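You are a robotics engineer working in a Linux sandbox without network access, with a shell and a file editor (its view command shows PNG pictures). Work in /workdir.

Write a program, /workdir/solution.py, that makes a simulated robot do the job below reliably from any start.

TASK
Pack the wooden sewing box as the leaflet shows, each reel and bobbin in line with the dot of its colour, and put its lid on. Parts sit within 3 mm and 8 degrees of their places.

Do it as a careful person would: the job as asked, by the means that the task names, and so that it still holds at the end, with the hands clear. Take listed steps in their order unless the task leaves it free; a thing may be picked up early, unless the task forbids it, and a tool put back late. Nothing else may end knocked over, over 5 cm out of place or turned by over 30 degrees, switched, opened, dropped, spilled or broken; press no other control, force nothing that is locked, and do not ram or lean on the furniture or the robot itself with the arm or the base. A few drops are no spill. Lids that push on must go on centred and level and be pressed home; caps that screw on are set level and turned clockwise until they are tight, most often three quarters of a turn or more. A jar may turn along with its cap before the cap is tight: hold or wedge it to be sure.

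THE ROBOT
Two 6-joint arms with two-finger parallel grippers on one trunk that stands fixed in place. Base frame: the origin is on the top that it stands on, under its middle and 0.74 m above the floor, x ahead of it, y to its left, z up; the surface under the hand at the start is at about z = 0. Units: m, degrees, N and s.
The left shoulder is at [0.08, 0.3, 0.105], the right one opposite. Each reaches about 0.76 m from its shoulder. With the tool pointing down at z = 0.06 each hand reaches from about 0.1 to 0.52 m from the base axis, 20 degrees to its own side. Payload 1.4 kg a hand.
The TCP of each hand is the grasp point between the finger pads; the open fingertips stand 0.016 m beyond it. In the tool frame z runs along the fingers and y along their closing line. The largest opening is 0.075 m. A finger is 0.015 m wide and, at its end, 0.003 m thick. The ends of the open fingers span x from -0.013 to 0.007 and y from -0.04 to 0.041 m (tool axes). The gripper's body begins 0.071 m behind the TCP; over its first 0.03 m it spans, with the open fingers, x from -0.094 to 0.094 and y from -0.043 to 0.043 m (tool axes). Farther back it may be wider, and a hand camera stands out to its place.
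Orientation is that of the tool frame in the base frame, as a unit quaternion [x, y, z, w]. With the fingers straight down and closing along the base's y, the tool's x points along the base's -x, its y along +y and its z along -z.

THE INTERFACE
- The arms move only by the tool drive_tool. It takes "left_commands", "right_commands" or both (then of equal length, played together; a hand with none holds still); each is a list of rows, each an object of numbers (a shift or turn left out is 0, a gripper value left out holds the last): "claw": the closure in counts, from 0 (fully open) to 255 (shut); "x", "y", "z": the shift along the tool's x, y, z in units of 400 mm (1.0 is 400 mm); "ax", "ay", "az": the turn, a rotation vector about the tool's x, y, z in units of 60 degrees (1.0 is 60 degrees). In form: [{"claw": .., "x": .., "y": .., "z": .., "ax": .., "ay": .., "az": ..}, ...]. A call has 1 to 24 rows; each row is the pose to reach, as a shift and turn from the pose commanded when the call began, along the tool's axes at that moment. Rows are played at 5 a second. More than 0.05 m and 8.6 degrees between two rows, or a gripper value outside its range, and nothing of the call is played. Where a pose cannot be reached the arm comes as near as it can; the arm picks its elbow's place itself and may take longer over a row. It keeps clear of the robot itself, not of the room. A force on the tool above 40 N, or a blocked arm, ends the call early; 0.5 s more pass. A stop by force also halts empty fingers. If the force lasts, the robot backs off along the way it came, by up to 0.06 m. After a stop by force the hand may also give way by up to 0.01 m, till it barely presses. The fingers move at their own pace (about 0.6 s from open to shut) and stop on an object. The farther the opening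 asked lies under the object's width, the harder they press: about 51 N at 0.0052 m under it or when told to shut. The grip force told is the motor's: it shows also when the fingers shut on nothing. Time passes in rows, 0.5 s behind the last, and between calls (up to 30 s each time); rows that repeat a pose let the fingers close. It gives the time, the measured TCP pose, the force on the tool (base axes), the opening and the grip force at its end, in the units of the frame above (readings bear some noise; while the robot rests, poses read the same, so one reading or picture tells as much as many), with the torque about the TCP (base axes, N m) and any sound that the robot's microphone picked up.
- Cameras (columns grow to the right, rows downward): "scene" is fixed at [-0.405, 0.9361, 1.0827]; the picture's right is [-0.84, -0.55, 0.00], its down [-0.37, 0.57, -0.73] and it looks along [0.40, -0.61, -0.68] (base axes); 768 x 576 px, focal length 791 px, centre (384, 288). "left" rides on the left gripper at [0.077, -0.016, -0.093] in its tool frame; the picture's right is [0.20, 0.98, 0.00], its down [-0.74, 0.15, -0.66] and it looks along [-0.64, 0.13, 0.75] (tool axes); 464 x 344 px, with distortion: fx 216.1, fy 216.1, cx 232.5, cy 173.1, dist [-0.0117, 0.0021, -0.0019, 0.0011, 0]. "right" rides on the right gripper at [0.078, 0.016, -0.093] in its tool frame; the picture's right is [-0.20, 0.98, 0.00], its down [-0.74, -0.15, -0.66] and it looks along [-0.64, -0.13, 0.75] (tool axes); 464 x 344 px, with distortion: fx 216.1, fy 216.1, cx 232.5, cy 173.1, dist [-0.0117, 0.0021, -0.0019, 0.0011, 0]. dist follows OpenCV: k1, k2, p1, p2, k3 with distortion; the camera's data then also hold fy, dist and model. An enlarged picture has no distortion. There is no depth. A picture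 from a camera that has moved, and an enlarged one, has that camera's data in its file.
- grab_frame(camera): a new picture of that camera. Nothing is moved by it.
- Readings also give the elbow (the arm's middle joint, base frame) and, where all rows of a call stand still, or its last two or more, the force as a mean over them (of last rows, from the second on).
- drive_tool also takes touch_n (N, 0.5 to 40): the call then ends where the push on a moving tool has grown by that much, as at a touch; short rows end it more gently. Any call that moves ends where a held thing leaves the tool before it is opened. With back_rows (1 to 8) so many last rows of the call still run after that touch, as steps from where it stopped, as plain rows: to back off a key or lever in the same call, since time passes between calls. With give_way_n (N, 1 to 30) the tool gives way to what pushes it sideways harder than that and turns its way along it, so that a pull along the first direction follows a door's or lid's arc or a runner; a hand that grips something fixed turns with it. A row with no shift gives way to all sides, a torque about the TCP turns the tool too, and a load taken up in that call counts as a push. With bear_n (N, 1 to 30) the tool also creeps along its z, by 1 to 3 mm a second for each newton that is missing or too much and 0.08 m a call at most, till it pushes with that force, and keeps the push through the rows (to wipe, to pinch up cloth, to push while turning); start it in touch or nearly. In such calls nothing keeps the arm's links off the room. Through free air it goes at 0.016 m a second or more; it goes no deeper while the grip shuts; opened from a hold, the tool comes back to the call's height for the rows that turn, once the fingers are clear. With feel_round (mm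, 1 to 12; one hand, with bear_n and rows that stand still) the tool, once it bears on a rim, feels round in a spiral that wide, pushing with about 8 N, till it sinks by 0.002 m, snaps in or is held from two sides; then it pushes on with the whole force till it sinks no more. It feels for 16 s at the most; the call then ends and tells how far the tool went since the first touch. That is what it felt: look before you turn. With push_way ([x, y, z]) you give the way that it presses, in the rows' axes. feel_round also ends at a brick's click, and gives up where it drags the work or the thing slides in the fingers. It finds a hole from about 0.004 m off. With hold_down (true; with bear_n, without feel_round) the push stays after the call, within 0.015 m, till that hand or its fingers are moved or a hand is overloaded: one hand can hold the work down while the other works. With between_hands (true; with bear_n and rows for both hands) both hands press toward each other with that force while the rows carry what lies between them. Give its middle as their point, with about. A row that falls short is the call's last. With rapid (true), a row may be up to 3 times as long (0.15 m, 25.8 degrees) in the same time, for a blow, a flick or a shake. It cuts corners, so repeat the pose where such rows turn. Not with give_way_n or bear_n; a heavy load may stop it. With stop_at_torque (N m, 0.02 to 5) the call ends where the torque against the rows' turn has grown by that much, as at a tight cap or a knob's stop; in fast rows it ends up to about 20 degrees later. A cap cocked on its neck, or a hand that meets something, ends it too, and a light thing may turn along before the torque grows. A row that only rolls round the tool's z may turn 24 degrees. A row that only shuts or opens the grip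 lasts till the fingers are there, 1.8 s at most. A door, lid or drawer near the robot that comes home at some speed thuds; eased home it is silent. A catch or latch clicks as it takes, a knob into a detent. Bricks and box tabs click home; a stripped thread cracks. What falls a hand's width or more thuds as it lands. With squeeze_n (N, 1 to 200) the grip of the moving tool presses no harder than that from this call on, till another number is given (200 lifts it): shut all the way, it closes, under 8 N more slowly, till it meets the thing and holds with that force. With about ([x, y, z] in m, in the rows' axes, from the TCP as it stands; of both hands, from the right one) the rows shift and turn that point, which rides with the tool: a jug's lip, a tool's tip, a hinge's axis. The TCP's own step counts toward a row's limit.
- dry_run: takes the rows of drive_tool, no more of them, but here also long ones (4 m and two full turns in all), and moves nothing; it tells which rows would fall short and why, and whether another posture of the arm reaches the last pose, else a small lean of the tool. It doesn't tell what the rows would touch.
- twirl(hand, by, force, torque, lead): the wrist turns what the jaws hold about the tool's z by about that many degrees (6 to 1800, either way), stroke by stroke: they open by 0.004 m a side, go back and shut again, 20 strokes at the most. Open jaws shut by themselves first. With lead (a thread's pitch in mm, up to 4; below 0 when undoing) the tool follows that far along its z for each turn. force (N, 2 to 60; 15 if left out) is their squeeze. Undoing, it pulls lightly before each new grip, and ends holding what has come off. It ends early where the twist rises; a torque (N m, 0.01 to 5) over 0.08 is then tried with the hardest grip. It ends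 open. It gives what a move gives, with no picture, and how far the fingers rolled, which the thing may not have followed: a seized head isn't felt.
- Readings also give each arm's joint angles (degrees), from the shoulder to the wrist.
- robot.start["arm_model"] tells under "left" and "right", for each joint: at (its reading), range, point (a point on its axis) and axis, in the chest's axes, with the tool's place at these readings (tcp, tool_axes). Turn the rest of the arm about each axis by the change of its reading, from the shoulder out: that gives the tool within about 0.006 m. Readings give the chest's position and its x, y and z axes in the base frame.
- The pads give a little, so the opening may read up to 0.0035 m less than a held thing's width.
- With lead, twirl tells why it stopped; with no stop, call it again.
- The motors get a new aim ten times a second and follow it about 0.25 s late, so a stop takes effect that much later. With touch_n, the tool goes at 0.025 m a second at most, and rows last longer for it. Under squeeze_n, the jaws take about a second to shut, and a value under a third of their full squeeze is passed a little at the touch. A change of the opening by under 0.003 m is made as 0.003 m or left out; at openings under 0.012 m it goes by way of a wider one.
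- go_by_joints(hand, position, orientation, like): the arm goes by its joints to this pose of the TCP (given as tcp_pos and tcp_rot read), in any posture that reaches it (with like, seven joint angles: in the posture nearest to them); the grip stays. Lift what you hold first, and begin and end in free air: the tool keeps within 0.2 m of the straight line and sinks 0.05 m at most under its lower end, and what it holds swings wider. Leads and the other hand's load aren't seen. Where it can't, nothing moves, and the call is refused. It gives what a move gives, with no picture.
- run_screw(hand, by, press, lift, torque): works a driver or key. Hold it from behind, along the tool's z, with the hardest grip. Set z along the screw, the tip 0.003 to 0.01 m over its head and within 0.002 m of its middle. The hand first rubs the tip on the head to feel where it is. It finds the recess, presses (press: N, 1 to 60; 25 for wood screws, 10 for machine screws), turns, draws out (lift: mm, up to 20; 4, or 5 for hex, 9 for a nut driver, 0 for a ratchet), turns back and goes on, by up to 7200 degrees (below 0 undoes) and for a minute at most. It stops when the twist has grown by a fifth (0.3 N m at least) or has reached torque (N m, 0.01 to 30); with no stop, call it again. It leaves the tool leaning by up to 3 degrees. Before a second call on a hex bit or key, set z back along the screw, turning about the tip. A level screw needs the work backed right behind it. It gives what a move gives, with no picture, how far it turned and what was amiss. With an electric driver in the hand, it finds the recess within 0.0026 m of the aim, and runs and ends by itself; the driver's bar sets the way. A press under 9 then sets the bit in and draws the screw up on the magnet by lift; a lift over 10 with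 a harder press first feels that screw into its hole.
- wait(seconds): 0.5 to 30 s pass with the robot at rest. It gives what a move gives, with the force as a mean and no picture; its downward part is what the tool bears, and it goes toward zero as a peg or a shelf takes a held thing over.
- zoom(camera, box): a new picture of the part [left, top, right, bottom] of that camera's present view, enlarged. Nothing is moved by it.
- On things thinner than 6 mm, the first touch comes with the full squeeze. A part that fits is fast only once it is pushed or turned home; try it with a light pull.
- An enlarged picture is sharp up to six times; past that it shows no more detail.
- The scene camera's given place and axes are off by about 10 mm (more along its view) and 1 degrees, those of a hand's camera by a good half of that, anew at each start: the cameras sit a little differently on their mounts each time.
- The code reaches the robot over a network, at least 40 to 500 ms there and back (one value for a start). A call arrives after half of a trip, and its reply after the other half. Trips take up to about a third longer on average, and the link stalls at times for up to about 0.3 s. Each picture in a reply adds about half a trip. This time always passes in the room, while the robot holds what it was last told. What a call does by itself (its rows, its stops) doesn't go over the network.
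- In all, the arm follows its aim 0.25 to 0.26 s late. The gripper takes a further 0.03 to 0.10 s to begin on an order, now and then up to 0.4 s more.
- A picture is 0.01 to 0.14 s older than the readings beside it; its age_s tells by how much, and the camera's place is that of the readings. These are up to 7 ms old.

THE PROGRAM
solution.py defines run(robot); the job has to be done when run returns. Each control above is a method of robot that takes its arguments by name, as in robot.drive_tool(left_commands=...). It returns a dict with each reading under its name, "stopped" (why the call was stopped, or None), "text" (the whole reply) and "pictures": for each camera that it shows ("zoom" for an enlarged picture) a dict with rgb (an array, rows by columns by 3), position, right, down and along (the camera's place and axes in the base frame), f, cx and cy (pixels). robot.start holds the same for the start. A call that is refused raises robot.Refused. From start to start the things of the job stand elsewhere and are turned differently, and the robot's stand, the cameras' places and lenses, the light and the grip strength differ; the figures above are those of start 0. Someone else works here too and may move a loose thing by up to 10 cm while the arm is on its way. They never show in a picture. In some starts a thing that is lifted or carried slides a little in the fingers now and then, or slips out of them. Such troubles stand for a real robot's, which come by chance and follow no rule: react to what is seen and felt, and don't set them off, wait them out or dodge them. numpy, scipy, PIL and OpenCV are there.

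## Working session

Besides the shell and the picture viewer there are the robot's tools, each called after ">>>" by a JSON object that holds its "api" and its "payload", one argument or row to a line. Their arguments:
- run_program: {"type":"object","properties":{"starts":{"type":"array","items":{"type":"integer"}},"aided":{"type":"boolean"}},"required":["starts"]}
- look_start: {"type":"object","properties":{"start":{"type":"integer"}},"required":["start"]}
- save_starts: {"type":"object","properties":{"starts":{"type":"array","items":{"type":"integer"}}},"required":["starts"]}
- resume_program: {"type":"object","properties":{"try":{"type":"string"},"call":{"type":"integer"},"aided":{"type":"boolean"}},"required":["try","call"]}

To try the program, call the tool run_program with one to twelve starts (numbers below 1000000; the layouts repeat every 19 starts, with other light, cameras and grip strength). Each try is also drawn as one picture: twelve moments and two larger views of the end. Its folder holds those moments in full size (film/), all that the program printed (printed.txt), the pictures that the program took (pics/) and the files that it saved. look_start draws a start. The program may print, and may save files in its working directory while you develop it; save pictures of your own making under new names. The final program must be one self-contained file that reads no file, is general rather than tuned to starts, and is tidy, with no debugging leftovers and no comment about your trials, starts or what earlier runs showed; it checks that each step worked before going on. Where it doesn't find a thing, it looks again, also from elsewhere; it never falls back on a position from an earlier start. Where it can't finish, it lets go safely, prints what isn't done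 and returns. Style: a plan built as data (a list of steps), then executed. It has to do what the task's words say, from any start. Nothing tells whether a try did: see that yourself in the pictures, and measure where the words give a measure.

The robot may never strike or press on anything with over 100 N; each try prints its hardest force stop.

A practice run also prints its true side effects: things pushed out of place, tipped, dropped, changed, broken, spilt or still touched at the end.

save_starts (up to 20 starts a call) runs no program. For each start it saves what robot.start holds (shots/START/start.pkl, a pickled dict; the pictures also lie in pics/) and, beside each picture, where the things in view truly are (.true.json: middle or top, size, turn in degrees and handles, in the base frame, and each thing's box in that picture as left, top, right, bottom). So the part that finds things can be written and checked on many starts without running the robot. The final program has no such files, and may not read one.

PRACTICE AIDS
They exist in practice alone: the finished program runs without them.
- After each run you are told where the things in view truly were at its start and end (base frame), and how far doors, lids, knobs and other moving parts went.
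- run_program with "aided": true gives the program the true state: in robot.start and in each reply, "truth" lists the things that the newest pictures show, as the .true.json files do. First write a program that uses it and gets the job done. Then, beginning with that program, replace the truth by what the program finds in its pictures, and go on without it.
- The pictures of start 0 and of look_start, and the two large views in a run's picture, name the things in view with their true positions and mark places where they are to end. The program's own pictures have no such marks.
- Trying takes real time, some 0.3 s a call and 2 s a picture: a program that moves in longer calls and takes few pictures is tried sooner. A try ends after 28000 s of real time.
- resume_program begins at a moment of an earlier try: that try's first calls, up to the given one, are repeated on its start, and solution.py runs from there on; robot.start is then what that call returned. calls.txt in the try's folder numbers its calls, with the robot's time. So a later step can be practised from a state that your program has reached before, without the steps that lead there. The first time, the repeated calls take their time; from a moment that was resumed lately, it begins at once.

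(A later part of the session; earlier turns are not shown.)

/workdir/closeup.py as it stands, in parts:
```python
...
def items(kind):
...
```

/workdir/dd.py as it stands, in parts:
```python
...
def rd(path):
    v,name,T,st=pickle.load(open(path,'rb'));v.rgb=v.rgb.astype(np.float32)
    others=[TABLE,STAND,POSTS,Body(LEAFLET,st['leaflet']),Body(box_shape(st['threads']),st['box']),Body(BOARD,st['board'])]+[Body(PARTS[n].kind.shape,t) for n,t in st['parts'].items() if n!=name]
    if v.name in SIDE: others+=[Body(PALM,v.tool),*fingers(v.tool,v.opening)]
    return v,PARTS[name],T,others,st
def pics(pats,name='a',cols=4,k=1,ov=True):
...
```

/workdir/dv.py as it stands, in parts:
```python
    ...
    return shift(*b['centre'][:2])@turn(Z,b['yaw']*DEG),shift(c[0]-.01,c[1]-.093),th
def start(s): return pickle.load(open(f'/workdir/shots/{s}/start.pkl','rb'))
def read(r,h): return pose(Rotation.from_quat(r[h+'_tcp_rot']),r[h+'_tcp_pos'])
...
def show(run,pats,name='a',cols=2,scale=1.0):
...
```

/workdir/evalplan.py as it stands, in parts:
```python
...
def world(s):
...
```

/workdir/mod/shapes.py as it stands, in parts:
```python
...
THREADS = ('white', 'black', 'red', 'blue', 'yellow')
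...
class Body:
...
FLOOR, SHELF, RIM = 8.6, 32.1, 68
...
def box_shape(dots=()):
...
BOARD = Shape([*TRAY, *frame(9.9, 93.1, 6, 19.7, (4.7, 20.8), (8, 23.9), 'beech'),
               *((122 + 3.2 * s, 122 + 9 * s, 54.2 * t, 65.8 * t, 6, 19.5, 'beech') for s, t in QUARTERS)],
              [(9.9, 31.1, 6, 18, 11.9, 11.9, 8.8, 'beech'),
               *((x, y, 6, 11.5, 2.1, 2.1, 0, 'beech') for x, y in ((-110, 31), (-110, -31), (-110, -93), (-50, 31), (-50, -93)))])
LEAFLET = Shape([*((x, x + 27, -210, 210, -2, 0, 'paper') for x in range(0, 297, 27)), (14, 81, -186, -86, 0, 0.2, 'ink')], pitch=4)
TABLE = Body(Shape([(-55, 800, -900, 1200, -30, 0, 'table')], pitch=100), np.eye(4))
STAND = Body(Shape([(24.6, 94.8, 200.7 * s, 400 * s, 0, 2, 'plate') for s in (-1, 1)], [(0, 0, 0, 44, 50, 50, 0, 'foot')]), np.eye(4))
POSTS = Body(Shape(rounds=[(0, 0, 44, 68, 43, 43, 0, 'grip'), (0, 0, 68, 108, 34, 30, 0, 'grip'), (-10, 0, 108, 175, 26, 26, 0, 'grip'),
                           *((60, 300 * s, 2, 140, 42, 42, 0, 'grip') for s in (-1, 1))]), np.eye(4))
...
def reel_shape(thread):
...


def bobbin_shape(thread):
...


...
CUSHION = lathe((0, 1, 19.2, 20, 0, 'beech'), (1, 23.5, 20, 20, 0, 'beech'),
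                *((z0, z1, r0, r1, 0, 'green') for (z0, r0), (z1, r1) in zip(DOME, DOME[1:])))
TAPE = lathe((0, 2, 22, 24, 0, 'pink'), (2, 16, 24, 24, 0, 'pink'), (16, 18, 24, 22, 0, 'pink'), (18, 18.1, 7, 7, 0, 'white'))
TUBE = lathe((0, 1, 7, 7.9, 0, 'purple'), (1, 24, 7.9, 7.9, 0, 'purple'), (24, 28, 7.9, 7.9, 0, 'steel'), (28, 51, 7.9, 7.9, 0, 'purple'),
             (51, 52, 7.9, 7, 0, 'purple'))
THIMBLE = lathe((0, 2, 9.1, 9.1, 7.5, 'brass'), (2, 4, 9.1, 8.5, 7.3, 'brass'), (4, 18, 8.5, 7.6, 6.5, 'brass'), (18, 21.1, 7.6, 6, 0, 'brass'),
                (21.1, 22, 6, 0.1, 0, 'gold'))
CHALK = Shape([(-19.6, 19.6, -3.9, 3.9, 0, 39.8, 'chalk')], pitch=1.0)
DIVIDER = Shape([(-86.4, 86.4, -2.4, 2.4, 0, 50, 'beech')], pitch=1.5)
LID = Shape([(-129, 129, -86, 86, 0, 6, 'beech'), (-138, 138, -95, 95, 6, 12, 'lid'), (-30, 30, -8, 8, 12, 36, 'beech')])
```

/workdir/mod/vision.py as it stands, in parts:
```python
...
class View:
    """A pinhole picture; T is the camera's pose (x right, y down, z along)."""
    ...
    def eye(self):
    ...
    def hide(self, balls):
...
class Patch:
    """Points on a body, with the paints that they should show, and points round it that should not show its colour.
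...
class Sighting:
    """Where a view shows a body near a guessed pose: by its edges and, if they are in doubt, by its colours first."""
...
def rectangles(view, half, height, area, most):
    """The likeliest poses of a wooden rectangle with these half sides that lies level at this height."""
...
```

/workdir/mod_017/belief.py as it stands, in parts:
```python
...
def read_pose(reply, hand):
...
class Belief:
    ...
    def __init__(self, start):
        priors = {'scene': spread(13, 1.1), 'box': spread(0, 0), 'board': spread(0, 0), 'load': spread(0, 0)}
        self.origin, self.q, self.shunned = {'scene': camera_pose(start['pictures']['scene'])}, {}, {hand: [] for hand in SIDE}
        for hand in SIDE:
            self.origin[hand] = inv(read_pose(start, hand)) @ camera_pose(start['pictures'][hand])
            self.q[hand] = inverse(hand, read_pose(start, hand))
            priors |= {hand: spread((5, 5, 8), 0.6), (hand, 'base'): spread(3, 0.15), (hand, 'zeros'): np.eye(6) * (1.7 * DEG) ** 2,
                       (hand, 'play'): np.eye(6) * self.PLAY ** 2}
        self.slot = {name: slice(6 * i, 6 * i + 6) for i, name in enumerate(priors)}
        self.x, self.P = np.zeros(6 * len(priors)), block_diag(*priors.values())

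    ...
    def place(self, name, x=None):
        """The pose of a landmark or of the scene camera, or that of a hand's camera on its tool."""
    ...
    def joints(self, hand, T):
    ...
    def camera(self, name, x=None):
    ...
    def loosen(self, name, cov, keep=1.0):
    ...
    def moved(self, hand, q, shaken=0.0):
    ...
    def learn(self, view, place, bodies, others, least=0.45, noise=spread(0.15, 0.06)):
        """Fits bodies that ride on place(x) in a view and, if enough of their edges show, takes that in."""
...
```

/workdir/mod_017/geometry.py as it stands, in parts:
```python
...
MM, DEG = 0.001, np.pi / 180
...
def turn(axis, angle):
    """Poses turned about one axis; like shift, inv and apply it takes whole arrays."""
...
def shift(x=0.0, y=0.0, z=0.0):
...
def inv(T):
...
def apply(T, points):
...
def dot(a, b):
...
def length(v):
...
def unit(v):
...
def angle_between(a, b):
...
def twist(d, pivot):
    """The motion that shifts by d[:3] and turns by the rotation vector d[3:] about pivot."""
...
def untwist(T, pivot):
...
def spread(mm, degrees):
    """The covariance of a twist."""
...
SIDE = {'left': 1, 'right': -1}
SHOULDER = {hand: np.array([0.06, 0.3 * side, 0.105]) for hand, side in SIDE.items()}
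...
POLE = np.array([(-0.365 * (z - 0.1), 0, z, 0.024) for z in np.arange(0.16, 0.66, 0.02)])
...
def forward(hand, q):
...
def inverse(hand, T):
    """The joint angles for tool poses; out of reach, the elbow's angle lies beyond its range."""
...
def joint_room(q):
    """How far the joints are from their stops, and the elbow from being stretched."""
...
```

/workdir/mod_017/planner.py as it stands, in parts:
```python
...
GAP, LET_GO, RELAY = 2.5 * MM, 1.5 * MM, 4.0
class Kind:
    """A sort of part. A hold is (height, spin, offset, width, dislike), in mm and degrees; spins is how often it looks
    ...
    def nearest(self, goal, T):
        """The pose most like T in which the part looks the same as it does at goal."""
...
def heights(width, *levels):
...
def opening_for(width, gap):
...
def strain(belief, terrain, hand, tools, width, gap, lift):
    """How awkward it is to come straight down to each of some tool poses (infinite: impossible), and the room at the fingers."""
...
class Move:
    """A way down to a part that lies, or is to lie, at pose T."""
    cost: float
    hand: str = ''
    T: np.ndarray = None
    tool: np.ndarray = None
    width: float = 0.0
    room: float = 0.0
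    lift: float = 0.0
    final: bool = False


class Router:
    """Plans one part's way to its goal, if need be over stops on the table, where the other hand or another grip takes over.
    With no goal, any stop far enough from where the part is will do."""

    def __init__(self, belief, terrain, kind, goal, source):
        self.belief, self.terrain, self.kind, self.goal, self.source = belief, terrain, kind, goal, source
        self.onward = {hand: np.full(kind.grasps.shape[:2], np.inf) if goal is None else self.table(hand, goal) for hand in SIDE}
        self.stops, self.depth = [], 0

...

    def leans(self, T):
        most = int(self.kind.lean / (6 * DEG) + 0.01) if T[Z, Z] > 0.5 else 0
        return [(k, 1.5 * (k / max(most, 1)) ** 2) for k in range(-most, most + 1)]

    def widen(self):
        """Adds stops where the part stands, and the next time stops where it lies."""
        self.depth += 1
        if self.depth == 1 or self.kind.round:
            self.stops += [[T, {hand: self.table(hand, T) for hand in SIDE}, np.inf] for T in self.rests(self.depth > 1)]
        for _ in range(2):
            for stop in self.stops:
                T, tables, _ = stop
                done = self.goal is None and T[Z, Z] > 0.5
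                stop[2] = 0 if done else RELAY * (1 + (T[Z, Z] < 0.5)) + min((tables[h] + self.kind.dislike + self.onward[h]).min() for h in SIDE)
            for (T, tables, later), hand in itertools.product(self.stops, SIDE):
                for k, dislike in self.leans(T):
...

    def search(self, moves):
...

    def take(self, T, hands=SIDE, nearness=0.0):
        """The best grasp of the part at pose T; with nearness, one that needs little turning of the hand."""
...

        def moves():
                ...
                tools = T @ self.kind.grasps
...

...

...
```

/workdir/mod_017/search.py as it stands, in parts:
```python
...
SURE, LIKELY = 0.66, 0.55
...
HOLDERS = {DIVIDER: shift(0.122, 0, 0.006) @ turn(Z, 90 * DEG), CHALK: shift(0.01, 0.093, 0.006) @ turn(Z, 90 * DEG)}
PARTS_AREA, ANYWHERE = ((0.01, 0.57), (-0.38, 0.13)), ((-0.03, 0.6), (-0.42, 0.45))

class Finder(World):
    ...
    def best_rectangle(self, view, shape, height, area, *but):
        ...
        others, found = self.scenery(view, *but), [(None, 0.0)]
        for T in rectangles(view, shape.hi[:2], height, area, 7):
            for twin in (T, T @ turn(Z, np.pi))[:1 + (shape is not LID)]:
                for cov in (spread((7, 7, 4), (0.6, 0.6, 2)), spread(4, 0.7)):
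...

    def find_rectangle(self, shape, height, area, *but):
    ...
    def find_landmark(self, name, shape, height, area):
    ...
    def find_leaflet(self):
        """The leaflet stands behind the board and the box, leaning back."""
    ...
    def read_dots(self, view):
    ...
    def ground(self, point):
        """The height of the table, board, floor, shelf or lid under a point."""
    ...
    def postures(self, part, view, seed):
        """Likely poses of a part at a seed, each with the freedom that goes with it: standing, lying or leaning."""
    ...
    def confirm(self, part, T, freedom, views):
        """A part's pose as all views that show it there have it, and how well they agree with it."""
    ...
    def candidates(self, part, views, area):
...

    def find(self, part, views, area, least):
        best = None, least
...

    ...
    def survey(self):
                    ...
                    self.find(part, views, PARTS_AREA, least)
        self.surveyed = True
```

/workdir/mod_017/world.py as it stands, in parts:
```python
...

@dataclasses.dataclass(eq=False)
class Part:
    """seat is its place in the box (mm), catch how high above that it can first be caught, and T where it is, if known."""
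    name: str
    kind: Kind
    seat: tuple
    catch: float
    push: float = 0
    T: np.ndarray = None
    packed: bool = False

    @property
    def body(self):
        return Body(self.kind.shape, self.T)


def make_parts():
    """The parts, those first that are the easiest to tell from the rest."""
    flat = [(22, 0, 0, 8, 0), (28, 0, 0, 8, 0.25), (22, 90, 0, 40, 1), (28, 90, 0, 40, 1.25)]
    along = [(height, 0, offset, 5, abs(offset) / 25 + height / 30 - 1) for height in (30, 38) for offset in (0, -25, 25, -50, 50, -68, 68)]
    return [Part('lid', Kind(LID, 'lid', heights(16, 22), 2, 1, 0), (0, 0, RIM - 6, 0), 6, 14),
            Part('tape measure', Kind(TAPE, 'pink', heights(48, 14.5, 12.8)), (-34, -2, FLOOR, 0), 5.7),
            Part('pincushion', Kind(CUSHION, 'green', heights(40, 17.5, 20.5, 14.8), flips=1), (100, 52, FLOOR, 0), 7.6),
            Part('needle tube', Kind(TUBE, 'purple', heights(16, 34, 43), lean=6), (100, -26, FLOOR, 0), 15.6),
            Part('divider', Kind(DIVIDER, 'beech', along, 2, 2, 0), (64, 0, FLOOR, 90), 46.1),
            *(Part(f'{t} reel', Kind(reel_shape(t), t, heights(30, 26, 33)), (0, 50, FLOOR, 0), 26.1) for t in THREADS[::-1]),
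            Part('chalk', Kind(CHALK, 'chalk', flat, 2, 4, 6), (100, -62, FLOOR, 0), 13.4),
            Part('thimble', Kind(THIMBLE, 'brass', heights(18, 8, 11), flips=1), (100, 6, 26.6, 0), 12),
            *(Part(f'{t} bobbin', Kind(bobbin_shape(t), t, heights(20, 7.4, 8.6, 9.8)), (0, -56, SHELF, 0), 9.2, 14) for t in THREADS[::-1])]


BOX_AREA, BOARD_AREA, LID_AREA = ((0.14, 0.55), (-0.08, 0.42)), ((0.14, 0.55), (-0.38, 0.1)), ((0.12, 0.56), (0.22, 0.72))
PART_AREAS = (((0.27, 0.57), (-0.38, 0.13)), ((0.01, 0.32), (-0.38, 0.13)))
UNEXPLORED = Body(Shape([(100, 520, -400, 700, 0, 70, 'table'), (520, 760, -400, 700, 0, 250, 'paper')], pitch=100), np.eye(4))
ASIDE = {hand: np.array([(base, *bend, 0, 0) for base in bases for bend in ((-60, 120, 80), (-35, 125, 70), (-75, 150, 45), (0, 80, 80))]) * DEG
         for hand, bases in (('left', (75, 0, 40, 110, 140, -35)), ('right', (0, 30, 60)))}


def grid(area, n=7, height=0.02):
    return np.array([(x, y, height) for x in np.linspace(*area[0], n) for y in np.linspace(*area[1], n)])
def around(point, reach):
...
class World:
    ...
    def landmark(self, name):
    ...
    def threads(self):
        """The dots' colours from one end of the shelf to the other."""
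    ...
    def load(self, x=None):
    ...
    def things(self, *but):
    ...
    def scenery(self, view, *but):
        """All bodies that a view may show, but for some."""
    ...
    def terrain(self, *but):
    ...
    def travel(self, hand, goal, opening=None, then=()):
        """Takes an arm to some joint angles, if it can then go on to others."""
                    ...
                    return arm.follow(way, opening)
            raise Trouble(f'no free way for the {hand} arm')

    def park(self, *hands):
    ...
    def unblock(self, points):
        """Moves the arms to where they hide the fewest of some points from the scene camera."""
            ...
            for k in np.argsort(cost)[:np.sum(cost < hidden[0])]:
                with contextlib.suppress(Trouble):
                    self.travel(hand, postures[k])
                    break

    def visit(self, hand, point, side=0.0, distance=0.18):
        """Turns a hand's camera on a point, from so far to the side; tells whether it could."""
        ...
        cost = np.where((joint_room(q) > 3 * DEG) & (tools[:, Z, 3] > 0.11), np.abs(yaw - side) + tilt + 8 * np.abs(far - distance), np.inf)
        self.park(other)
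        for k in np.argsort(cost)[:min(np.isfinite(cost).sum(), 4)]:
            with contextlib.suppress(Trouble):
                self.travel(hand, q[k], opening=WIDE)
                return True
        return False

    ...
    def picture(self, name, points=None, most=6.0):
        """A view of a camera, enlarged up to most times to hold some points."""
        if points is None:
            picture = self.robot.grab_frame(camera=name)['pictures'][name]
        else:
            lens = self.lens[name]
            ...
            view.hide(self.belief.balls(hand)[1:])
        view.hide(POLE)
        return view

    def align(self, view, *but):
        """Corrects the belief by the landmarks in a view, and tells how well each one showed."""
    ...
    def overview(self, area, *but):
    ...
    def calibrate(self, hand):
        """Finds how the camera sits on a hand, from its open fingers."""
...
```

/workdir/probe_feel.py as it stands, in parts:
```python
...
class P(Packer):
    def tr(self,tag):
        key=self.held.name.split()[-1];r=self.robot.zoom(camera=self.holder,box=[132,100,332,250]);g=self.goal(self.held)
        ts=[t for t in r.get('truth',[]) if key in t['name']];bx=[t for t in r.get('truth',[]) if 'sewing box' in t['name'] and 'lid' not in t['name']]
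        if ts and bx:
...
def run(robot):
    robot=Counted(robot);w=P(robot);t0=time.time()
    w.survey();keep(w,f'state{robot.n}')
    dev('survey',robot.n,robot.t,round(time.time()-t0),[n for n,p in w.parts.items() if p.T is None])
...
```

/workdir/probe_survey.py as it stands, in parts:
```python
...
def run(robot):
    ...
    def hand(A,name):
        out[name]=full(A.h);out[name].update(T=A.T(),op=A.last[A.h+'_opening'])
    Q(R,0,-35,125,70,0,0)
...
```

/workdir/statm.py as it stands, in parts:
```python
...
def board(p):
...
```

View /workdir/v/a.png

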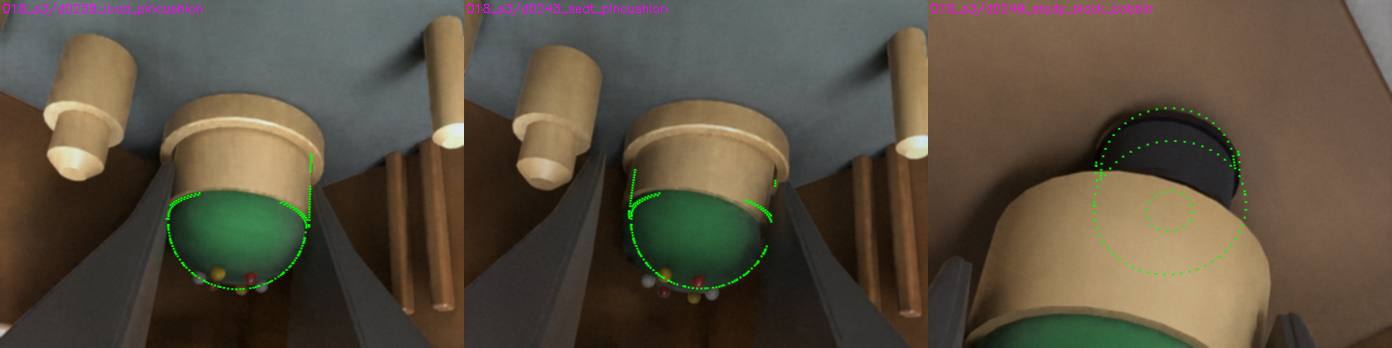

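```bash
cd /workdir; cp -r mod mod_019; cat > mod/arm.py <<'E'
from belief import *
from dev import *  # dev

# ---------------------------------------------------------------- driving an arm

WIDE = 0.075
STIFFNESS = np.array([70, 70, 70, 9, 9, 9])
FRICTION = np.array([0.15, 0.4, 0.33, 0.38, 0.27, 0.18]) * DEG
BACKLASH = np.array([0.45, 0, 0, 0, 0.5, 0.5]) * DEG


class Trouble(Exception):
    """A move or a look did not turn out as planned."""


class NoWay(Trouble):
    """No move was found, and none was made."""


def strides(hand, start, end, pace):
    """Joint angles from start to end, so far apart that each makes one row, easing in and out."""
    fine = np.linspace(start, end, 41)
    T = forward(hand, fine)
    steps = untwist(inv(T[:-1]) @ T[1:], np.zeros(3))
    rows = np.r_[0, np.cumsum(np.maximum(length(steps[:, :3]) / 0.043, length(steps[:, 3:]) / (7.2 * DEG)) / pace + 1e-9)]
    share = np.cumsum(np.r_[0.7, np.ones(int(rows[-1])), 0.3])
    return np.array([np.interp(share / share[-1] * rows[-1], rows, column) for column in fine.T]).T


class Arm:
    """One arm. aim holds the joint angles last commanded; the soft joints trail them by their sag and,
    in the sense in which they last moved, by their friction."""

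    def __init__(self, robot, hand, belief):
        self.robot, self.hand, self.belief = robot, hand, belief
        self.note(robot.start)
        self.aim, self.sense, self.sag = self.q, np.zeros(6), np.zeros(6)

    @property
    def q(self):
        return self.belief.q[self.hand]

    @property
    def tool(self):
        return self.belief.tool(self.hand)

    def note(self, reply):
        self.belief.moved(self.hand, inverse(self.hand, read_pose(reply, self.hand)))
        self.opening = reply[self.hand + '_opening']
        self.force = np.array(reply[self.hand + '_contact_force'])  # dev

    def commands(self, rows, opening=None):
        claw = {} if opening is None else {'claw': float(np.clip(255 * (1 - opening / WIDE), 0, 255))}
        steps = untwist(inv(forward(self.hand, self.aim)) @ forward(self.hand, rows), np.zeros(3))
        for before, after in zip(steps[:, 3:], steps[1:, 3:]):
            after -= 2 * np.pi * unit(after) * (length(after - before) > np.pi)
        steps /= np.repeat([0.4, 60 * DEG], 3)
        return {self.hand + '_commands': [dict(zip(('x', 'y', 'z', 'ax', 'ay', 'az'), step.tolist()), **claw) for step in steps]}

    def allowed(self, waypoints):
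        """Whether the robot would follow a way without coming too near to itself."""
        rows = np.vstack([np.linspace(a, b, n + 1)[1:] for a, b, n in zip([self.aim, *waypoints], waypoints, (3, 14, 3, 2))])
        with contextlib.suppress(self.robot.Refused):
            text = self.robot.dry_run(**self.commands(rows))['text']
            if 'fall short' in text: dev('  DRY', text[:200], self.q / DEG, waypoints[-1] / DEG)  # dev
            return 'fall short' not in text
        return False

    def play(self, rows, opening=None, **options):
        """Commands joint angles, a row for each."""
        if length(untwist(inv(forward(self.hand, self.aim)) @ forward(self.hand, rows[0]), np.zeros(3)) / np.repeat([0.045, 8 * DEG], 3)) > 1.4:
            rows = [*strides(self.hand, self.aim, rows[0], 0.7), *rows[1:]]
        for some in np.array_split(np.array(rows), (len(rows) + 23) // 24):
            try:
                reply = self.robot.drive_tool(**self.commands(some, opening), **options)
            except self.robot.Refused as refusal:
                raise Trouble(f'the {self.hand} arm refused a move: {refusal}') from None
            self.note(reply)
            self.aim = some[-1]
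            if len(reply['text'].split('time:')[0]) > 3: dev('  TEXT', reply['text'].split('time:')[0].strip())  # dev
            if reply['stopped']:
                self.aim, self.sense = self.q, np.zeros(6)
                raise Trouble(f'the {self.hand} arm was stopped: {reply["stopped"]}')

    def lead(self, path):
        """What to command so that the joints follow a path."""
        rows, q = [], self.q
        for goal in path:
            moving = ((goal - q) * self.sense > 0) | (np.abs(goal - q) > np.maximum(BACKLASH / 2, 0.1 * DEG))
            self.sense, q = np.where(moving, np.sign(goal - q), self.sense), np.where(moving, goal, q)
            rows.append(goal + self.sag + FRICTION * self.sense)
        return np.array(rows)

    def sweep(self, path, opening=None):
        """Follows a path through free air, and learns from how far the joints end off it."""
        self.play(self.lead(path), opening)
        lag = np.clip(path[-1] - self.q, -DEG, DEG)
        self.aim, self.sag = self.aim + self.q + lag - path[-1], np.clip(self.sag + 0.4 * lag, -DEG, DEG)
        if np.abs(path[-1] - self.q).max() > 1.2 * DEG: dev('  LAG', (path[-1] - self.q) / DEG, self.force)  # dev

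    def follow(self, waypoints, opening=None):
        """Drives through waypoints in joint angles, slowly on the first and the last leg."""
        legs = zip([self.q, *waypoints], waypoints, (0.5, 1, 0.5))
        self.sweep([q for a, b, pace in legs if np.abs(a - b).max() > 0.01 * DEG for q in strides(self.hand, a, b, pace)], opening)
        if np.abs(waypoints[-1] - self.q).max() > 5 * DEG:
            raise Trouble(f'the {self.hand} arm did not get there')

    def line(self, T, step=12 * MM):
        """Joint angles along a straight line of the tool, about step apart and closer at the end."""
        d = untwist(T @ inv(self.tool), self.tool[:3, 3])
        share = np.cumsum(np.r_[np.ones(int(max(length(d[:3]) / step, length(d[3:]) / (4 * DEG)))), 0.6, 0.25])
        path = self.belief.joints(self.hand, twist(d * share[:, None] / share[-1], self.tool[:3, 3]) @ self.tool)
        if joint_room(path).min() < -1.5 * DEG:
            raise Trouble(f'the {self.hand} arm cannot reach')
        return path

    def glide(self, T, step=8 * MM):
        """Moves straight on toward T, giving way to whatever it meets; tells how far above T it ends."""
        self.play(self.lead(self.line(T, step)))
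        return (self.tool - T)[Z, 3]

    def rise(self, T):
        """Moves straight up to T, and makes sure of it."""
        for _ in range(3):
            self.sweep(self.line(T))
            if (T - self.tool)[Z, 3] < 4 * MM:
                return
        raise Trouble(f'the {self.hand} hand does not come free')

    def home_in(self, T, opening=None):
        """Comes down to T with each joint always from the same side, so that its backlash repeats."""
        path, share = self.line(shift(z=3 * MM) @ T), np.array([1, 0.6, 0.25, 0.08, 0])
        self.sweep(np.vstack([path - BACKLASH, self.belief.joints(self.hand, shift(z=3 * MM * share) @ T) - share[:, None] * BACKLASH]), opening)

    def press(self, T, point, force):
        """Pushes a point that rides with the tool straight down, toward tool pose T, and eases off again."""
        goal = self.lead([self.belief.joints(self.hand, T)])[0]
        lever = untwist(self.belief.tool(self.hand, self.q + 1e-6 * np.eye(6)) @ inv(self.tool), point)[:, Z] / 1e-6
        self.play(np.repeat(strides(self.hand, self.aim, goal - force * lever / STIFFNESS, 0.3), 2, 0))
        dev('  pressed', force, (self.tool - T)[:3, 3] / MM, self.force)
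        self.ease()

    def ease(self):
        """Stays where it is, and pushes on nothing."""
        self.play(strides(self.hand, self.aim, self.q + self.sag, 0.6))

    def grip(self, opening, **options):
        self.play([self.aim], opening, **options)
E
cat > t.py <<'E'
import re
p='/workdir/mod/world.py';s=open(p).read()
a=s.index('@dataclasses.dataclass(eq=False)');b=s.index('BOX_AREA,')
s=s[:a]+'''@dataclasses.dataclass(eq=False)
class Part:
    """seat is its place in the box (mm, degrees), catch how high above that it can be caught, and play how far off,
    along and across, it still goes in. T is where it was last seen; it is lost when it was missed there since,
    and vouched for when a search has then found it in that very place."""
    name: str
    kind: Kind
    seat: tuple
    catch: float
    play: tuple
    tight: bool = False
    T: np.ndarray = None
    packed: bool = False
    lost: bool = False
    vouched: bool = False
    tries: int = 0

    @property
    def body(self):
        return Body(self.kind.shape, self.T)


def make_parts():
    """The parts, those first that are the easiest to tell from the rest."""
    flat = [(22, 0, 0, 8, 0), (28, 0, 0, 8, 0.25), (22, 90, 0, 40, 1), (28, 90, 0, 40, 1.25)]
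    along = [(height, 0, offset, 5, abs(offset) / 25 + height / 30 - 1) for height in (30, 38) for offset in (0, -25, 25, -50, 50, -68, 68)]
    return [Part('lid', Kind(LID, 'lid', heights(16, 22), 2, 1, 0), (0, 0, RIM - 6, 0), 6, (1.1, 1.1), True),
            Part('tape measure', Kind(TAPE, 'pink', heights(48, 14.5, 12.8)), (-34, -2, FLOOR, 0), 5.7, (1.6, 1.6)),
            Part('pincushion', Kind(CUSHION, 'green', heights(40, 17.5, 20.5, 14.8), flips=1), (100, 52, FLOOR, 0), 7.6, (0.9, 0.9)),
            Part('needle tube', Kind(TUBE, 'purple', heights(16, 34, 43), lean=6), (100, -26, FLOOR, 0), 15.6, (0.9, 0.9)),
            Part('divider', Kind(DIVIDER, 'beech', along, 2, 2, 0), (64, 0, FLOOR, 90), 46.1, (6, 0.85)),
            *(Part(f'{t} reel', Kind(reel_shape(t), t, heights(30, 26, 33)), (0, 50, FLOOR, 0), 26.1, (1.5, 1.5)) for t in THREADS[::-1]),
            Part('chalk', Kind(CHALK, 'chalk', flat, 2, 4, 6), (100, -62, FLOOR, 0), 13.4, (1.1, 0.8)),
            Part('thimble', Kind(THIMBLE, 'brass', heights(18, 8, 11), flips=1), (100, 6, 26.6, 0), 12, (2, 2)),
            *(Part(f'{t} bobbin', Kind(bobbin_shape(t), t, heights(20, 7.4, 8.6, 9.8)), (0, -56, SHELF, 0), 9.2, (1.3, 1.3), True)
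              for t in THREADS[::-1])]


'''+s[b:]
s=s.replace("""            raise Trouble(f'no free way for the {hand} arm')""","""            raise NoWay(f'no free way for the {hand} arm')""")
s=s.replace("""                with contextlib.suppress(Trouble):
                    self.travel(hand, postures[k])""","""                with contextlib.suppress(NoWay):
                    self.travel(hand, postures[k])""")
s=s.replace("""            with contextlib.suppress(Trouble):
                self.travel(hand, q[k], opening=WIDE)""","""            with contextlib.suppress(NoWay):
                self.travel(hand, q[k], opening=WIDE)""")
s=s.replace("""        self.park(other)
        for k in np.argsort(cost)[:min(np.isfinite(cost).sum(), 4)]:
            with contextlib.suppress(NoWay):
""","""        for k in np.argsort(cost)[:min(np.isfinite(cost).sum(), 4)]:
            with contextlib.suppress(NoWay):
                self.park(other)
""")
s=s.replace("""        if points is None:
            picture = self.robot.grab_frame(camera=name)['pictures'][name]
""","""        if points is None:
            picture = self.robot.grab_frame(camera=name)['pictures'][name]
""")
s=s.replace("""        view.hide(POLE)
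        return view
""","""        view.hide(POLE)
        view.truth = self.robot.truth  # dev
        return view
""")
open(p,'w').write(s)

p='/workdir/mod/planner.py';s=open(p).read()
a=s.index('    def leans(self, T):');b=s.index('    def widen(self):')
s=s[:a]+'''    def leans(self, T, anyhow=False):
        """By how many steps of tilt a part may be set down askew at a stop, and the dislike of each."""
        most = int(self.kind.lean / (6 * DEG) + 0.01) if T[Z, Z] > 0.5 else 0
        return [(k, 1.5 * (k / max(most, 1)) ** 2 if abs(k) <= most else 40 + abs(k)) for k in range(-15, 16) if abs(k) <= most or anyhow]

'''+s[b:]
a=s.index('    def take(self, T, hands=SIDE');
s=s[:a]+'''    def take(self, T, nearness=0.0):
        """The best grasp of the part at pose T; with nearness, one that needs little turning of the hand."""
        tools = T @ self.kind.grasps

        def moves():
            for hand, (cost, room, lift) in strains.items():
                total = cost + (self.onward[hand] + self.kind.dislike)[..., None] + nearness * self.turning(hand, tools)
                k = np.unravel_index(total.argmin(), total.shape)
                yield Move(total[k] + (GAP - gap) / MM * 3, hand, T, tools[k], self.kind.widths[k[1]], room[k], lift, gap)

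        for gap in (GAP, LET_GO):
            strains = {hand: self.strains(hand, T, self.kind.grasps, gap) for hand in SIDE}
            if any(np.isfinite(cost).any() for cost, _, _ in strains.values()) and np.isfinite((best := self.search(moves)).cost):
                return best
        return Move(np.inf)

    def put(self, hand, grip, width, nearness=0.0):
        """The best place to bring the part to, held at pose grip in the tool; if nothing else fits, it is set down anyhow."""
        def move(T, poses, dislike, final):
            drops = np.array([0, 2, 5])[:, None]
            lift, tools = self.terrain.lift(self.kind, T), shift(z=drops * MM) @ poses @ inv(grip)
            cost, room = strain(self.belief, self.terrain, hand, tools, width, LET_GO, lift)
            cost = cost + dislike + drops ** 2 / 5 + nearness * self.turning(hand, tools)
            k = np.unravel_index(cost.argmin(), cost.shape)
            return Move(cost[k], hand, T, tools[k], width, room[k], lift, LET_GO, final)

        def moves(anyhow=False):
            if self.goal is not None:
                yield move(self.goal, self.goal @ self.kind.twins, 0, True)
            for T, _, later in self.stops:
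                for k, dislike in self.leans(T, anyhow):
                    poses = T @ self.kind.twins @ twist(np.r_[0, 0, 0, grip[Y, :3] * k * 6 * DEG], self.kind.shape.centre)
                    poses[:, Z, 3] -= apply(poses, self.kind.outline)[..., Z].min(1)
                    yield move(T, poses, dislike + min(later, 100), False)

        best = self.search(moves)
        return best if np.isfinite(best.cost) else self.search(functools.partial(moves, True))

    def turning(self, hand, tools):
        return np.sqrt(np.abs(3 - np.einsum('...ij,ij', tools[..., :3, :3], self.belief.tool(hand)[:3, :3])))
'''
s=s.replace('''    lift: float = 0.0
    final: bool = False
''','''    lift: float = 0.0
    gap: float = 0.0
    final: bool = False

    @property
    def opening(self):
        return opening_for(self.width, self.gap + min(self.room / 2, 2 * self.gap + MM))
''')
s=s.replace('''    def __init__(self, belief, terrain, kind, goal, source):''','''    def __init__(self, belief, terrain, kind, goal, source):''')
open(p,'w').write(s)

p='/workdir/mod/search.py';s=open(p).read()
s=s.replace('''        for T in rectangles(view, shape.hi[:2], height, area, 7):
''','''        for T in shift(z=6 * MM * (shape is LID)) @ np.array(rectangles(view, shape.hi[:2], height, area, 7)):
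''')
a=s.index('    def find(self, part, views, area, least):')
s=s[:a]+'''    def find(self, part, views, area, least, witnesses=()):
        """Looks for a part in some views; others may bear out what they show."""
        best = None, least
        for T, freedom in self.candidates(part, views, area):
            best = max(best, self.confirm(part, T, freedom, [*views, *witnesses]), key=lambda b: b[1])
            if best[1] > SURE:
                break
        if best[0] is not None:
            part.T, part.lost = best[0], False
            part.quality = best[1]  # dev
        return best[0] is not None

    def glance(self, hand, point, side=0.0, distance=0.18):
        """A view of a point from a hand's camera, if that hand gets there."""
        if not self.visit(hand, point, side, distance):
            return []
        view = self.picture(hand)
        self.align(view)
        return [view]

    def glimpse(self, point, side=0.0, distance=0.16):
        """A view of a point from the hand that is nearer to it, or else from the other."""
        first, second = sorted(SIDE, key=lambda hand: length(self.arms[hand].tool[:3, 3] - point) + length(SHOULDER[hand] - point))
        return self.glance(first, point, side, distance) or self.glance(second, point, side, distance)

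    def looks(self, point):
        """Views of the place round a point and then of the whole table, each with the area to search in it."""
        if point is not None:
            yield [self.overview(around(point, 0.14))], around(point, 0.14)
            for side in (0, 0.9, -0.9):
                yield self.glimpse(point * (1, 1, 0), side, 0.2), around(point, 0.16)
        for x, y in itertools.product((0.13, 0.43), (-0.25, 0.05, 0.35)):
            yield [self.overview(around((x, y), 0.17))], around((x, y), 0.17)
        for y, x in itertools.product((-0.15, 0, -0.3, 0.15, 0.35), (0.45, 0.3, 0.13)):
            yield self.glimpse(np.array([x, y, 0]), 0, 0.2), around((x, y), 0.14)

    def hunt(self, part):
        """Looks for a part that was not seen or is no longer where it was, till a second, closer look bears it out."""
        last, seen = part.T, []
        if part.kind.shape is LID:
            part.T, part.lost = self.find_rectangle(LID, 0.018, around(last[:3, 3], 0.28), part)[0], False
        for views, area in self.looks(None if last is None else part.body.centre) if part.lost else ():
            if self.find(part, views, area, LIKELY - 0.07, seen[-3:]):
                closer = self.glimpse(part.body.centre, 0.5, 0.13)
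                closer += [self.picture(view.name, part.body.centre + grid(around((0, 0), 0.04), 2, 0), 3) for view in closer]
                dev('  hunt', part.name, part.body.centre / MM, f'{part.quality:.2f}', len(seen))
                if self.find(part, closer[::-1] + views, around(part.body.centre, 0.025), LIKELY - 0.03):
                    break
                part.T, part.lost = last, True
            seen += views
        if part.lost:
            raise Trouble(f'the {part.name} is not to be seen')
        dev('  found', part.name, part.body.centre / MM, part.T[Z, :3])
        part.vouched = last is not None and length(part.body.centre - apply(last, part.kind.shape.centre)) < 6 * MM

    def review(self, view, part):
        """Follows up the loose neighbours of a part that a view does not show where they were."""
        for other in self.neighbours(part, 0.16):
            patch = Patch(view, other.body, self.scenery(view, other), other.kind.colour)
            if patch.seen > 0.6 and (match := patch.search(spread((2.5, 2.5, 1), 2), 2)[1]) < 0.3:
                before = other.body.centre  # dev
                self.find(other, [view], around(other.body.centre, 0.13), LIKELY + 0.05)
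                dev('  review', other.name, f'{match:.2f}', (other.body.centre - before) / MM)

    def neighbours(self, part, reach):
        """The loose parts near a part, the nearest first."""
        loose = [other for other in self.parts.values() if other.T is not None and not other.packed and other.kind.shape is not LID]
        apart = {other: length(apply(other.T, other.kind.outline) - part.body.centre).min() for other in loose if other is not part}
        return sorted((other for other in apart if apart[other] < reach), key=apart.get)

    def check_landmarks(self):
        """Finds the box and the board again, if they are no longer where they were."""
        for name, height in (('box', RIM * MM), ('board', 6 * MM)):
            middle = self.belief.place(name)[:3, 3]
            self.belief.loosen(name, spread((1, 1, 0), (0, 0, 0.3)))
            self.unblock(grid(around(middle, 0.14)))
            score = self.align(self.picture('scene', grid(around(middle, 0.17)))).get(name, 0)
            dev('  landmark', name, f'{score:.2f}')
            if score < 0.4:
                with contextlib.suppress(Trouble):
                    self.find_landmark(name, self.landmarks[name], height, around(middle, 0.27))
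                    dev('  REFOUND', (self.belief.place(name)[:3, 3] - middle) / MM)

    # ------------------------------------------------------------ the first look round

    def wake(self):
        """Lifts the hands out of the way, and finds how the cameras sit."""
        for arm in self.arms.values():
            if arm.tool[Z, 3] < 0.16:
                arm.follow([arm.q - np.array([0, 20, 0, 0, 0, 0]) * DEG])
        self.park(*SIDE)
        for hand in SIDE:
            if not any(self.calibrate(hand) > 0.3 for _ in range(2)):
                raise Trouble(f'the {hand} camera does not show its fingers')
        self.belief.learn(self.picture('scene'), lambda x: np.eye(4), [STAND], [TABLE, POSTS])

    def find_box(self):
        """Finds the box, its lid, the board and the leaflet, and reads the dots."""
        views = [self.find_landmark('box', box_shape(), RIM * MM, BOX_AREA)]
        self.find_landmark('board', BOARD, 6 * MM, BOARD_AREA)
        self.wall = min(self.wall, self.belief.place('board')[Y, 3] - 0.3)
        self.find_leaflet()
        self.parts['lid'].T = self.find_rectangle(LID, 0.018, LID_AREA, self.parts['lid'])[0]
        for side in (0, -0.8):
            views += self.glance('left', self.belief.place('box')[:3, 3], side)
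        for view in views:
            self.read_dots(view)
        if (self.dots.argmin(1) != linear_sum_assignment(self.dots)[1]).sum() > 1:
            raise Trouble('the dots are hard to tell apart')
        self.landmarks['box'] = box_shape(self.threads())
        dev('dots', self.threads(), self.dots.argmin(1))

    def find_parts(self):
        """Finds the parts; one that stays hidden is searched for when its turn comes."""
        views = [self.overview(area) for area in PART_AREAS]
        for hand, x, y, side in (('left', 0, 0.08, 0), ('right', -0.1, 0, 0), ('right', 0.05, 0, 0.6), ('right', 0.03, -0.08, -0.4)):
            views += self.glance(hand, self.belief.place('board')[:3, 3] + (x, y, 0), side)
        for least, part in itertools.product((LIKELY + 0.05, LIKELY - 0.05), self.parts.values()):
            if part.T is None:
                part.lost = not self.find(part, views, PARTS_AREA, least)
        for part in self.parts.values():
            if part.lost:
                dev('unseen', part.name)
                with contextlib.suppress(Trouble):
                    self.hunt(part)
        self.surveyed = True
'''
s=s.replace("PARTS_AREA, ANYWHERE = ((0.01, 0.57), (-0.38, 0.13)), ((-0.03, 0.6), (-0.42, 0.45))","PARTS_AREA = (0.01, 0.57), (-0.38, 0.13)")
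open(p,'w').write(s)
E
python t.py
cat > mod/skills.py <<'E'
from search import *

# ---------------------------------------------------------------- taking and placing

SQUEEZE, HOPS, HOVER = 40, 14, 3 * MM


def turned(cov, T):
    """The covariance of a twist, given in the axes of pose T, in the outer axes."""
    R = block_diag(T[:3, :3], T[:3, :3])
    return R @ cov @ R.T


def alike(A, B):
    d = untwist(A @ inv(B), B[:3, 3])
    return length(d[:3]) < 8 * MM and length(d[3:]) < 10 * DEG


class Hunch:
    """Where a seat may truly be, as shifts and a turn from where it is seen, after the places where the part did not go in."""

    def __init__(self, part):
        self.half, self.play = part.kind.shape.hi[1::-1] * (not part.kind.round), np.array(part.play) * MM
        steps = np.array(list(itertools.product(range(-9, 10), range(-9, 10), range(-4, 5) if self.half.any() else [0])))
        self.spots, self.odds = steps * (0.5 * MM, 0.5 * MM, 0.3 * DEG), (1 + dot(steps ** 2, 1 / np.array([16, 16, 6]))) ** -4

    def enters(self, spot):
        off = np.abs(spot[..., None, :] - self.spots)
        return 0.5 - 0.5 * np.tanh((off[..., :2] + off[..., 2:] * self.half - self.play).max(-1) / (0.5 * MM))

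    def best(self):
        spots = self.spots[np.argsort(-self.odds)[:150]]
        return spots[(self.enters(spots) @ self.odds).argmax()]

    def rule_out(self, spot):
        self.odds *= 1 - 0.8 * self.enters(spot)


class Packer(Finder):
    """Takes parts and sets them down under the hands' cameras. perch is the hand that works low down and its pose above."""

    perch, width = None, 0.0

    def router(self, part, goal, *without):
        return Router(self.belief, self.terrain(part, *without), part.kind, goal, part.T)

    def approach(self, move, opening=None):
        """Brings the tool to where it can come straight down; tells whether it could."""
        if not np.isfinite(move.cost):
            raise NoWay('no grip fits')
        self.perch, above = None, shift(z=move.lift) @ move.tool
        self.park(*set(SIDE) - {move.hand})
        try:
            self.travel(move.hand, self.belief.joints(move.hand, above), opening, [self.belief.joints(move.hand, move.tool)])
        except NoWay:
            dev('  no way')
            self.belief.shunned[move.hand].append((self.belief.joints(move.hand, move.tool), 20))
            return False
        self.arms[move.hand].home_in(above, opening)
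        self.perch = move.hand, above[Z, 3]
        return True

    def withdraw(self):
        if self.perch:
            (hand, height), self.perch = self.perch, None
            tool = self.arms[hand].tool
            self.arms[hand].rise(shift(z=max(height - tool[Z, 3], MM)) @ tool)

    def close_up(self, camera, body):
        return self.picture(camera, body.centre + 1.5 * (body.corners - body.centre), 4.5)

    def sight(self, view, part, near, far):
        """Where a view shows a part: near its place, unless it fits clearly better farther off."""
        others = self.scenery(view, part)
        near, far = (Sighting(view, part.body, others, part.kind.colour, cov) for cov in (near, far))
        dev('   ', *(f'{s.match:.2f}/{s.score:.2f}' for s in (near, far)), f'seen {near.seen:.2f}', end='')
        return far if far.score + 0.5 * far.match > near.score + 0.5 * near.match + 0.08 else near

    # ------------------------------------------------------------ taking

    def study(self, part, hand):
        """Looks at a part from close by, and tells how far above its ground it seems to be."""
        view = self.picture(hand)
        self.align(view)
        self.review(view, part)
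        view, shape = self.close_up(hand, part.body), part.kind.shape
        sighting = self.sight(view, part, spread((1.5, 1.5, 1), 1), spread((4, 4, 1.5), (4, 4, 4)))
        T, tilt = sighting.T, np.arccos(min(abs(sighting.T[Z, Z]), 1))
        dev(' study', (T - part.T)[:3, 3] / MM, f'tilt {tilt / DEG:.1f}', true_off(self, view, part, T))
        dump(self, view, part, part.T, 'study')  # dev
        if sighting.match + sighting.score < 0.9 or sighting.seen < 0.2:
            if part.vouched:
                return 0.0
            part.lost = True
            raise Trouble(f'the {part.name} is not seen where it was')
        centre, level = apply(T, shape.centre), min(tilt, 90 * DEG - tilt) < 5 * DEG
        if tilt < 5 * DEG or part.kind.round:
            heading, pitch = T[:2, X if tilt < 5 * DEG else Z], np.arccos(np.clip(T[Z, Z], -1, 1))
            pitch = np.round(pitch / (90 * DEG)) * 90 * DEG if level else pitch
            T = shift(*centre) @ turn(Z, np.arctan2(*heading[::-1])) @ turn(Y, pitch) @ shift(*-shape.centre)
        above = apply(T, shape.points)[:, Z].min() - self.ground(centre)
        above *= level and abs(above) < 4 * MM
        part.T = shift(z=-above) @ T
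        return above

    def take(self, part, goal):
        move = self.router(part, goal).take(part.T)
        for _ in range(6):
            if not self.approach(move, move.opening):
                move = self.router(part, goal).take(part.T)
                continue
            above = self.study(part, move.hand)
            last, move = move, self.router(part, goal).take(part.T, nearness=2.0)
            dev('  take', move.hand, f'cost {move.cost:.1f} room {move.room / MM:.1f} above {above / MM:.1f}')
            if move.hand == last.hand and alike(move.tool, last.tool):
                break
        else:
            raise Trouble(f'no grip on the {part.name}')
        arm, tool, part.vouched = self.arms[move.hand], shift(z=above) @ move.tool, False
        arm.home_in(shift(z=move.lift - 4 * MM) @ tool, move.opening)
        self.perch = move.hand, tool[Z, 3] + move.lift
        lag = arm.glide(tool)
        dev('  down', (arm.tool - tool)[:3, 3] / MM, arm.sag / DEG)
        if MM < abs(lag) < 4 * MM:
            lag = arm.glide(shift(z=-0.7 * lag) @ tool) - 0.7 * lag
            dev('  down', (arm.tool - tool)[:3, 3] / MM)
        if lag < 4 * MM:
            grip = inv(arm.tool) @ shift(z=above) @ part.T
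            arm.grip(0, squeeze_n=SQUEEZE)
            dev('  grip', f'{arm.opening / MM:.1f}', move.width / MM)
            if -4.5 * MM < arm.opening - move.width < 1.5 * MM:
                self.held, self.holder, self.width = part, move.hand, move.width
                self.belief.put('load', shift(y=-apply(grip, part.kind.shape.centre)[Y]) @ grip, spread(0, 0))
                self.withdraw()
                return self.check_load()
            arm.grip(move.opening)
        self.belief.shunned[move.hand].append((arm.q, 3))
        raise Trouble(f'the fingers missed the {part.name}')

    def check_load(self):
        """Measures how the held part sits in the fingers; it may have slid. Returns the way from the camera to it."""
        part, tool = self.held, self.arms[self.holder].tool
        view = self.close_up(self.holder, Body(part.kind.shape, self.load()))
        sighting = self.sight(view, part, turned(spread((1.5, 0.6, 1.5), 0.8), tool), turned(spread((4, 0.6, 4), (1.5, 6, 1.5)), tool))
        dump(self, view, part, part.T, 'load')  # dev
        d = untwist(inv(view.tool) @ sighting.T @ inv(part.T) @ view.tool, apply(inv(view.tool), part.body.centre))  # dev
        dev(' load', d[:3] / MM, d[3:] / DEG)
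        if sighting.quality > 0.45:
            self.belief.put('load', inv(view.tool) @ sighting.T, spread(0, 0))
        return part.body.centre - view.eye

    # ------------------------------------------------------------ placing

    def put(self, goal):
        """Brings the held part to its seat at goal, or to a stop on the way."""
        part, arm, router = self.held, self.arms[self.holder], self.router(self.held, goal)
        move = router.put(arm.hand, self.belief.place('load'), self.width)
        for _ in range(6):
            dev('  put', f'cost {move.cost:.1f} room {move.room / MM:.1f}', move.final, move.T[:3, 3] / MM if move.hand else '')
            if not self.approach(move):
                move = router.put(arm.hand, self.belief.place('load'), self.width)
                continue
            if move.final:
                self.watch()
            else:
                self.check_load()
            last, move = move, router.put(arm.hand, self.belief.place('load'), self.width, nearness=2.0)
            if move.final == last.final and alike(move.tool, last.tool):
                break
        else:
            raise Trouble(f'no way to set the {part.name} down')
        if move.final:
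            self.insert(move)
        else:
            arm.glide(shift(z=4 * MM) @ move.tool)
            lag = arm.glide(shift(z=-3 * MM) @ move.tool, 2 * MM)
            dev('  stop', lag / MM)
        arm.ease()
        arm.grip(move.opening)
        self.held, part.packed, part.T = None, move.final, move.T
        self.withdraw()
        if move.final:
            self.inspect(part, arm.hand)

    def watch(self):
        """Looks at the box and at the part held over it; the lid hides the box from the hand's camera."""
        part, hand = self.held, self.holder
        view = self.picture(hand) if part.kind.shape is not LID else self.close_up('scene', self.landmark('box'))
        for mm in (0.7, 6):
            self.belief.loosen('box', spread((mm, mm, 0), (0, 0, mm / 3.5)))
            if (score := self.align(view).get('box', 0)) >= 0.45:
                break
        else:
            dump(self, view, part, part.T, 'nobox')  # dev
            raise Trouble('the box is not seen where it was')
        dev(f'    box {score:.2f}' + '!' * (mm > 1), true_off(self, view, part, self.load()), end='')
        if view.name == hand:
            return self.check_load()
        sighting = self.sight(view, part, spread((2, 2, 0.7), (0.4, 0.4, 0.5)), spread((5, 5, 1.5), (2, 2, 1.5)))
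        dump(self, view, part, part.T, 'lid')  # dev
        dev(' lid', untwist(sighting.T @ inv(part.T), part.T[:3, 3]) / np.repeat([MM, DEG], 3))
        if sighting.quality > 0.45:
            self.belief.put('load', inv(self.arms[hand].tool) @ sighting.T, spread(0, 0))
        return part.body.centre - view.eye

    def over(self, move, height, spot=(0, 0, 0)):
        """The tool's pose that holds the part so high over its seat, shifted and turned by spot."""
        grip, goal = self.belief.place('load'), self.goal(self.held)
        return goal @ shift(*spot[:2], height) @ turn(Z, spot[2]) @ inv(goal) @ self.held.kind.nearest(goal, move.tool @ grip) @ inv(grip)

    def off_seat(self, move):
        """How far the held part is shifted and turned from its seat, and how high above it the highest corner of its foot is."""
        goal, kind = self.goal(self.held), self.held.kind
        T = inv(goal) @ self.arms[self.holder].tool @ inv(self.over(move, 0)) @ goal
        corners = kind.shape.corners * (1, 1, 0) * 0.9 * (not kind.round)
        return np.r_[T[:2, 3], np.arctan2(T[Y, X], T[X, X])], apply(T, corners)[:, Z].max()

    def insert(self, move):
        """Lowers the held part softly; while it is held up, looks again, hops to the likeliest place and tries there."""
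        part, arm, catch, hunch = self.held, self.arms[self.holder], self.held.catch * MM, Hunch(self.held)
        if part.kind.shape is DIVIDER:
            self.duck_in(move)
        arm.home_in(self.over(move, catch + HOVER))
        self.watch()
        for _ in range(HOPS):
            spot = hunch.best()
            for _ in range(3):
                arm.home_in(self.over(move, catch + HOVER, spot))
                off = np.abs(self.off_seat(move)[0] - spot)
                dev('  hover', spot / (MM, MM, DEG), (self.off_seat(move)[0] - spot) / (MM, MM, DEG), f'{(self.off_seat(move)[1] - catch) / MM:.1f}')
                if (off[:2] + off[2] * hunch.half < 0.65 * hunch.play).all():
                    break
            if self.lower(move, spot):
                return
            ray = self.watch()
            rest = catch - self.off_seat(move)[1]
            if abs(rest) < 3.5 * MM:
                self.belief.put('load', inv(arm.tool) @ shift(*0.8 * rest * ray / ray[Z]) @ self.load(), spread(0, 0))
            dev('  BLOCKED', self.off_seat(move)[0] / (MM, MM, DEG), f'rest {rest / MM:.1f}')
            hunch.rule_out(self.off_seat(move)[0])
            arm.rise(shift(z=catch + 2 * HOVER + max(rest, 0) - self.off_seat(move)[1]) @ arm.tool)
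        raise Trouble(f'the {part.name} does not go in')

    def duck_in(self, move):
        """Takes the divider past the box's rim turned aside, where it has room at both ends."""
        arm, low = self.arms[self.holder], self.held.catch * MM + 2 * HOVER
        spot = max([(0, 0, 16 * DEG), (0, 0, -16 * DEG)], key=lambda s: joint_room(self.belief.joints(arm.hand, self.over(move, low, s))))
        arm.home_in(self.over(move, (RIM - FLOOR) * MM + 2 * HOVER, spot))
        if arm.glide(self.over(move, low, spot), 3 * MM) > 3.5 * MM:
            raise Trouble('the divider is caught on the rim')
        arm.glide(self.over(move, low))

    def lower(self, move, spot):
        """Lowers the held part in short steps and, once it is in, presses it home; tells whether it is."""
        part, arm, catch = self.held, self.arms[self.holder], self.held.catch * MM
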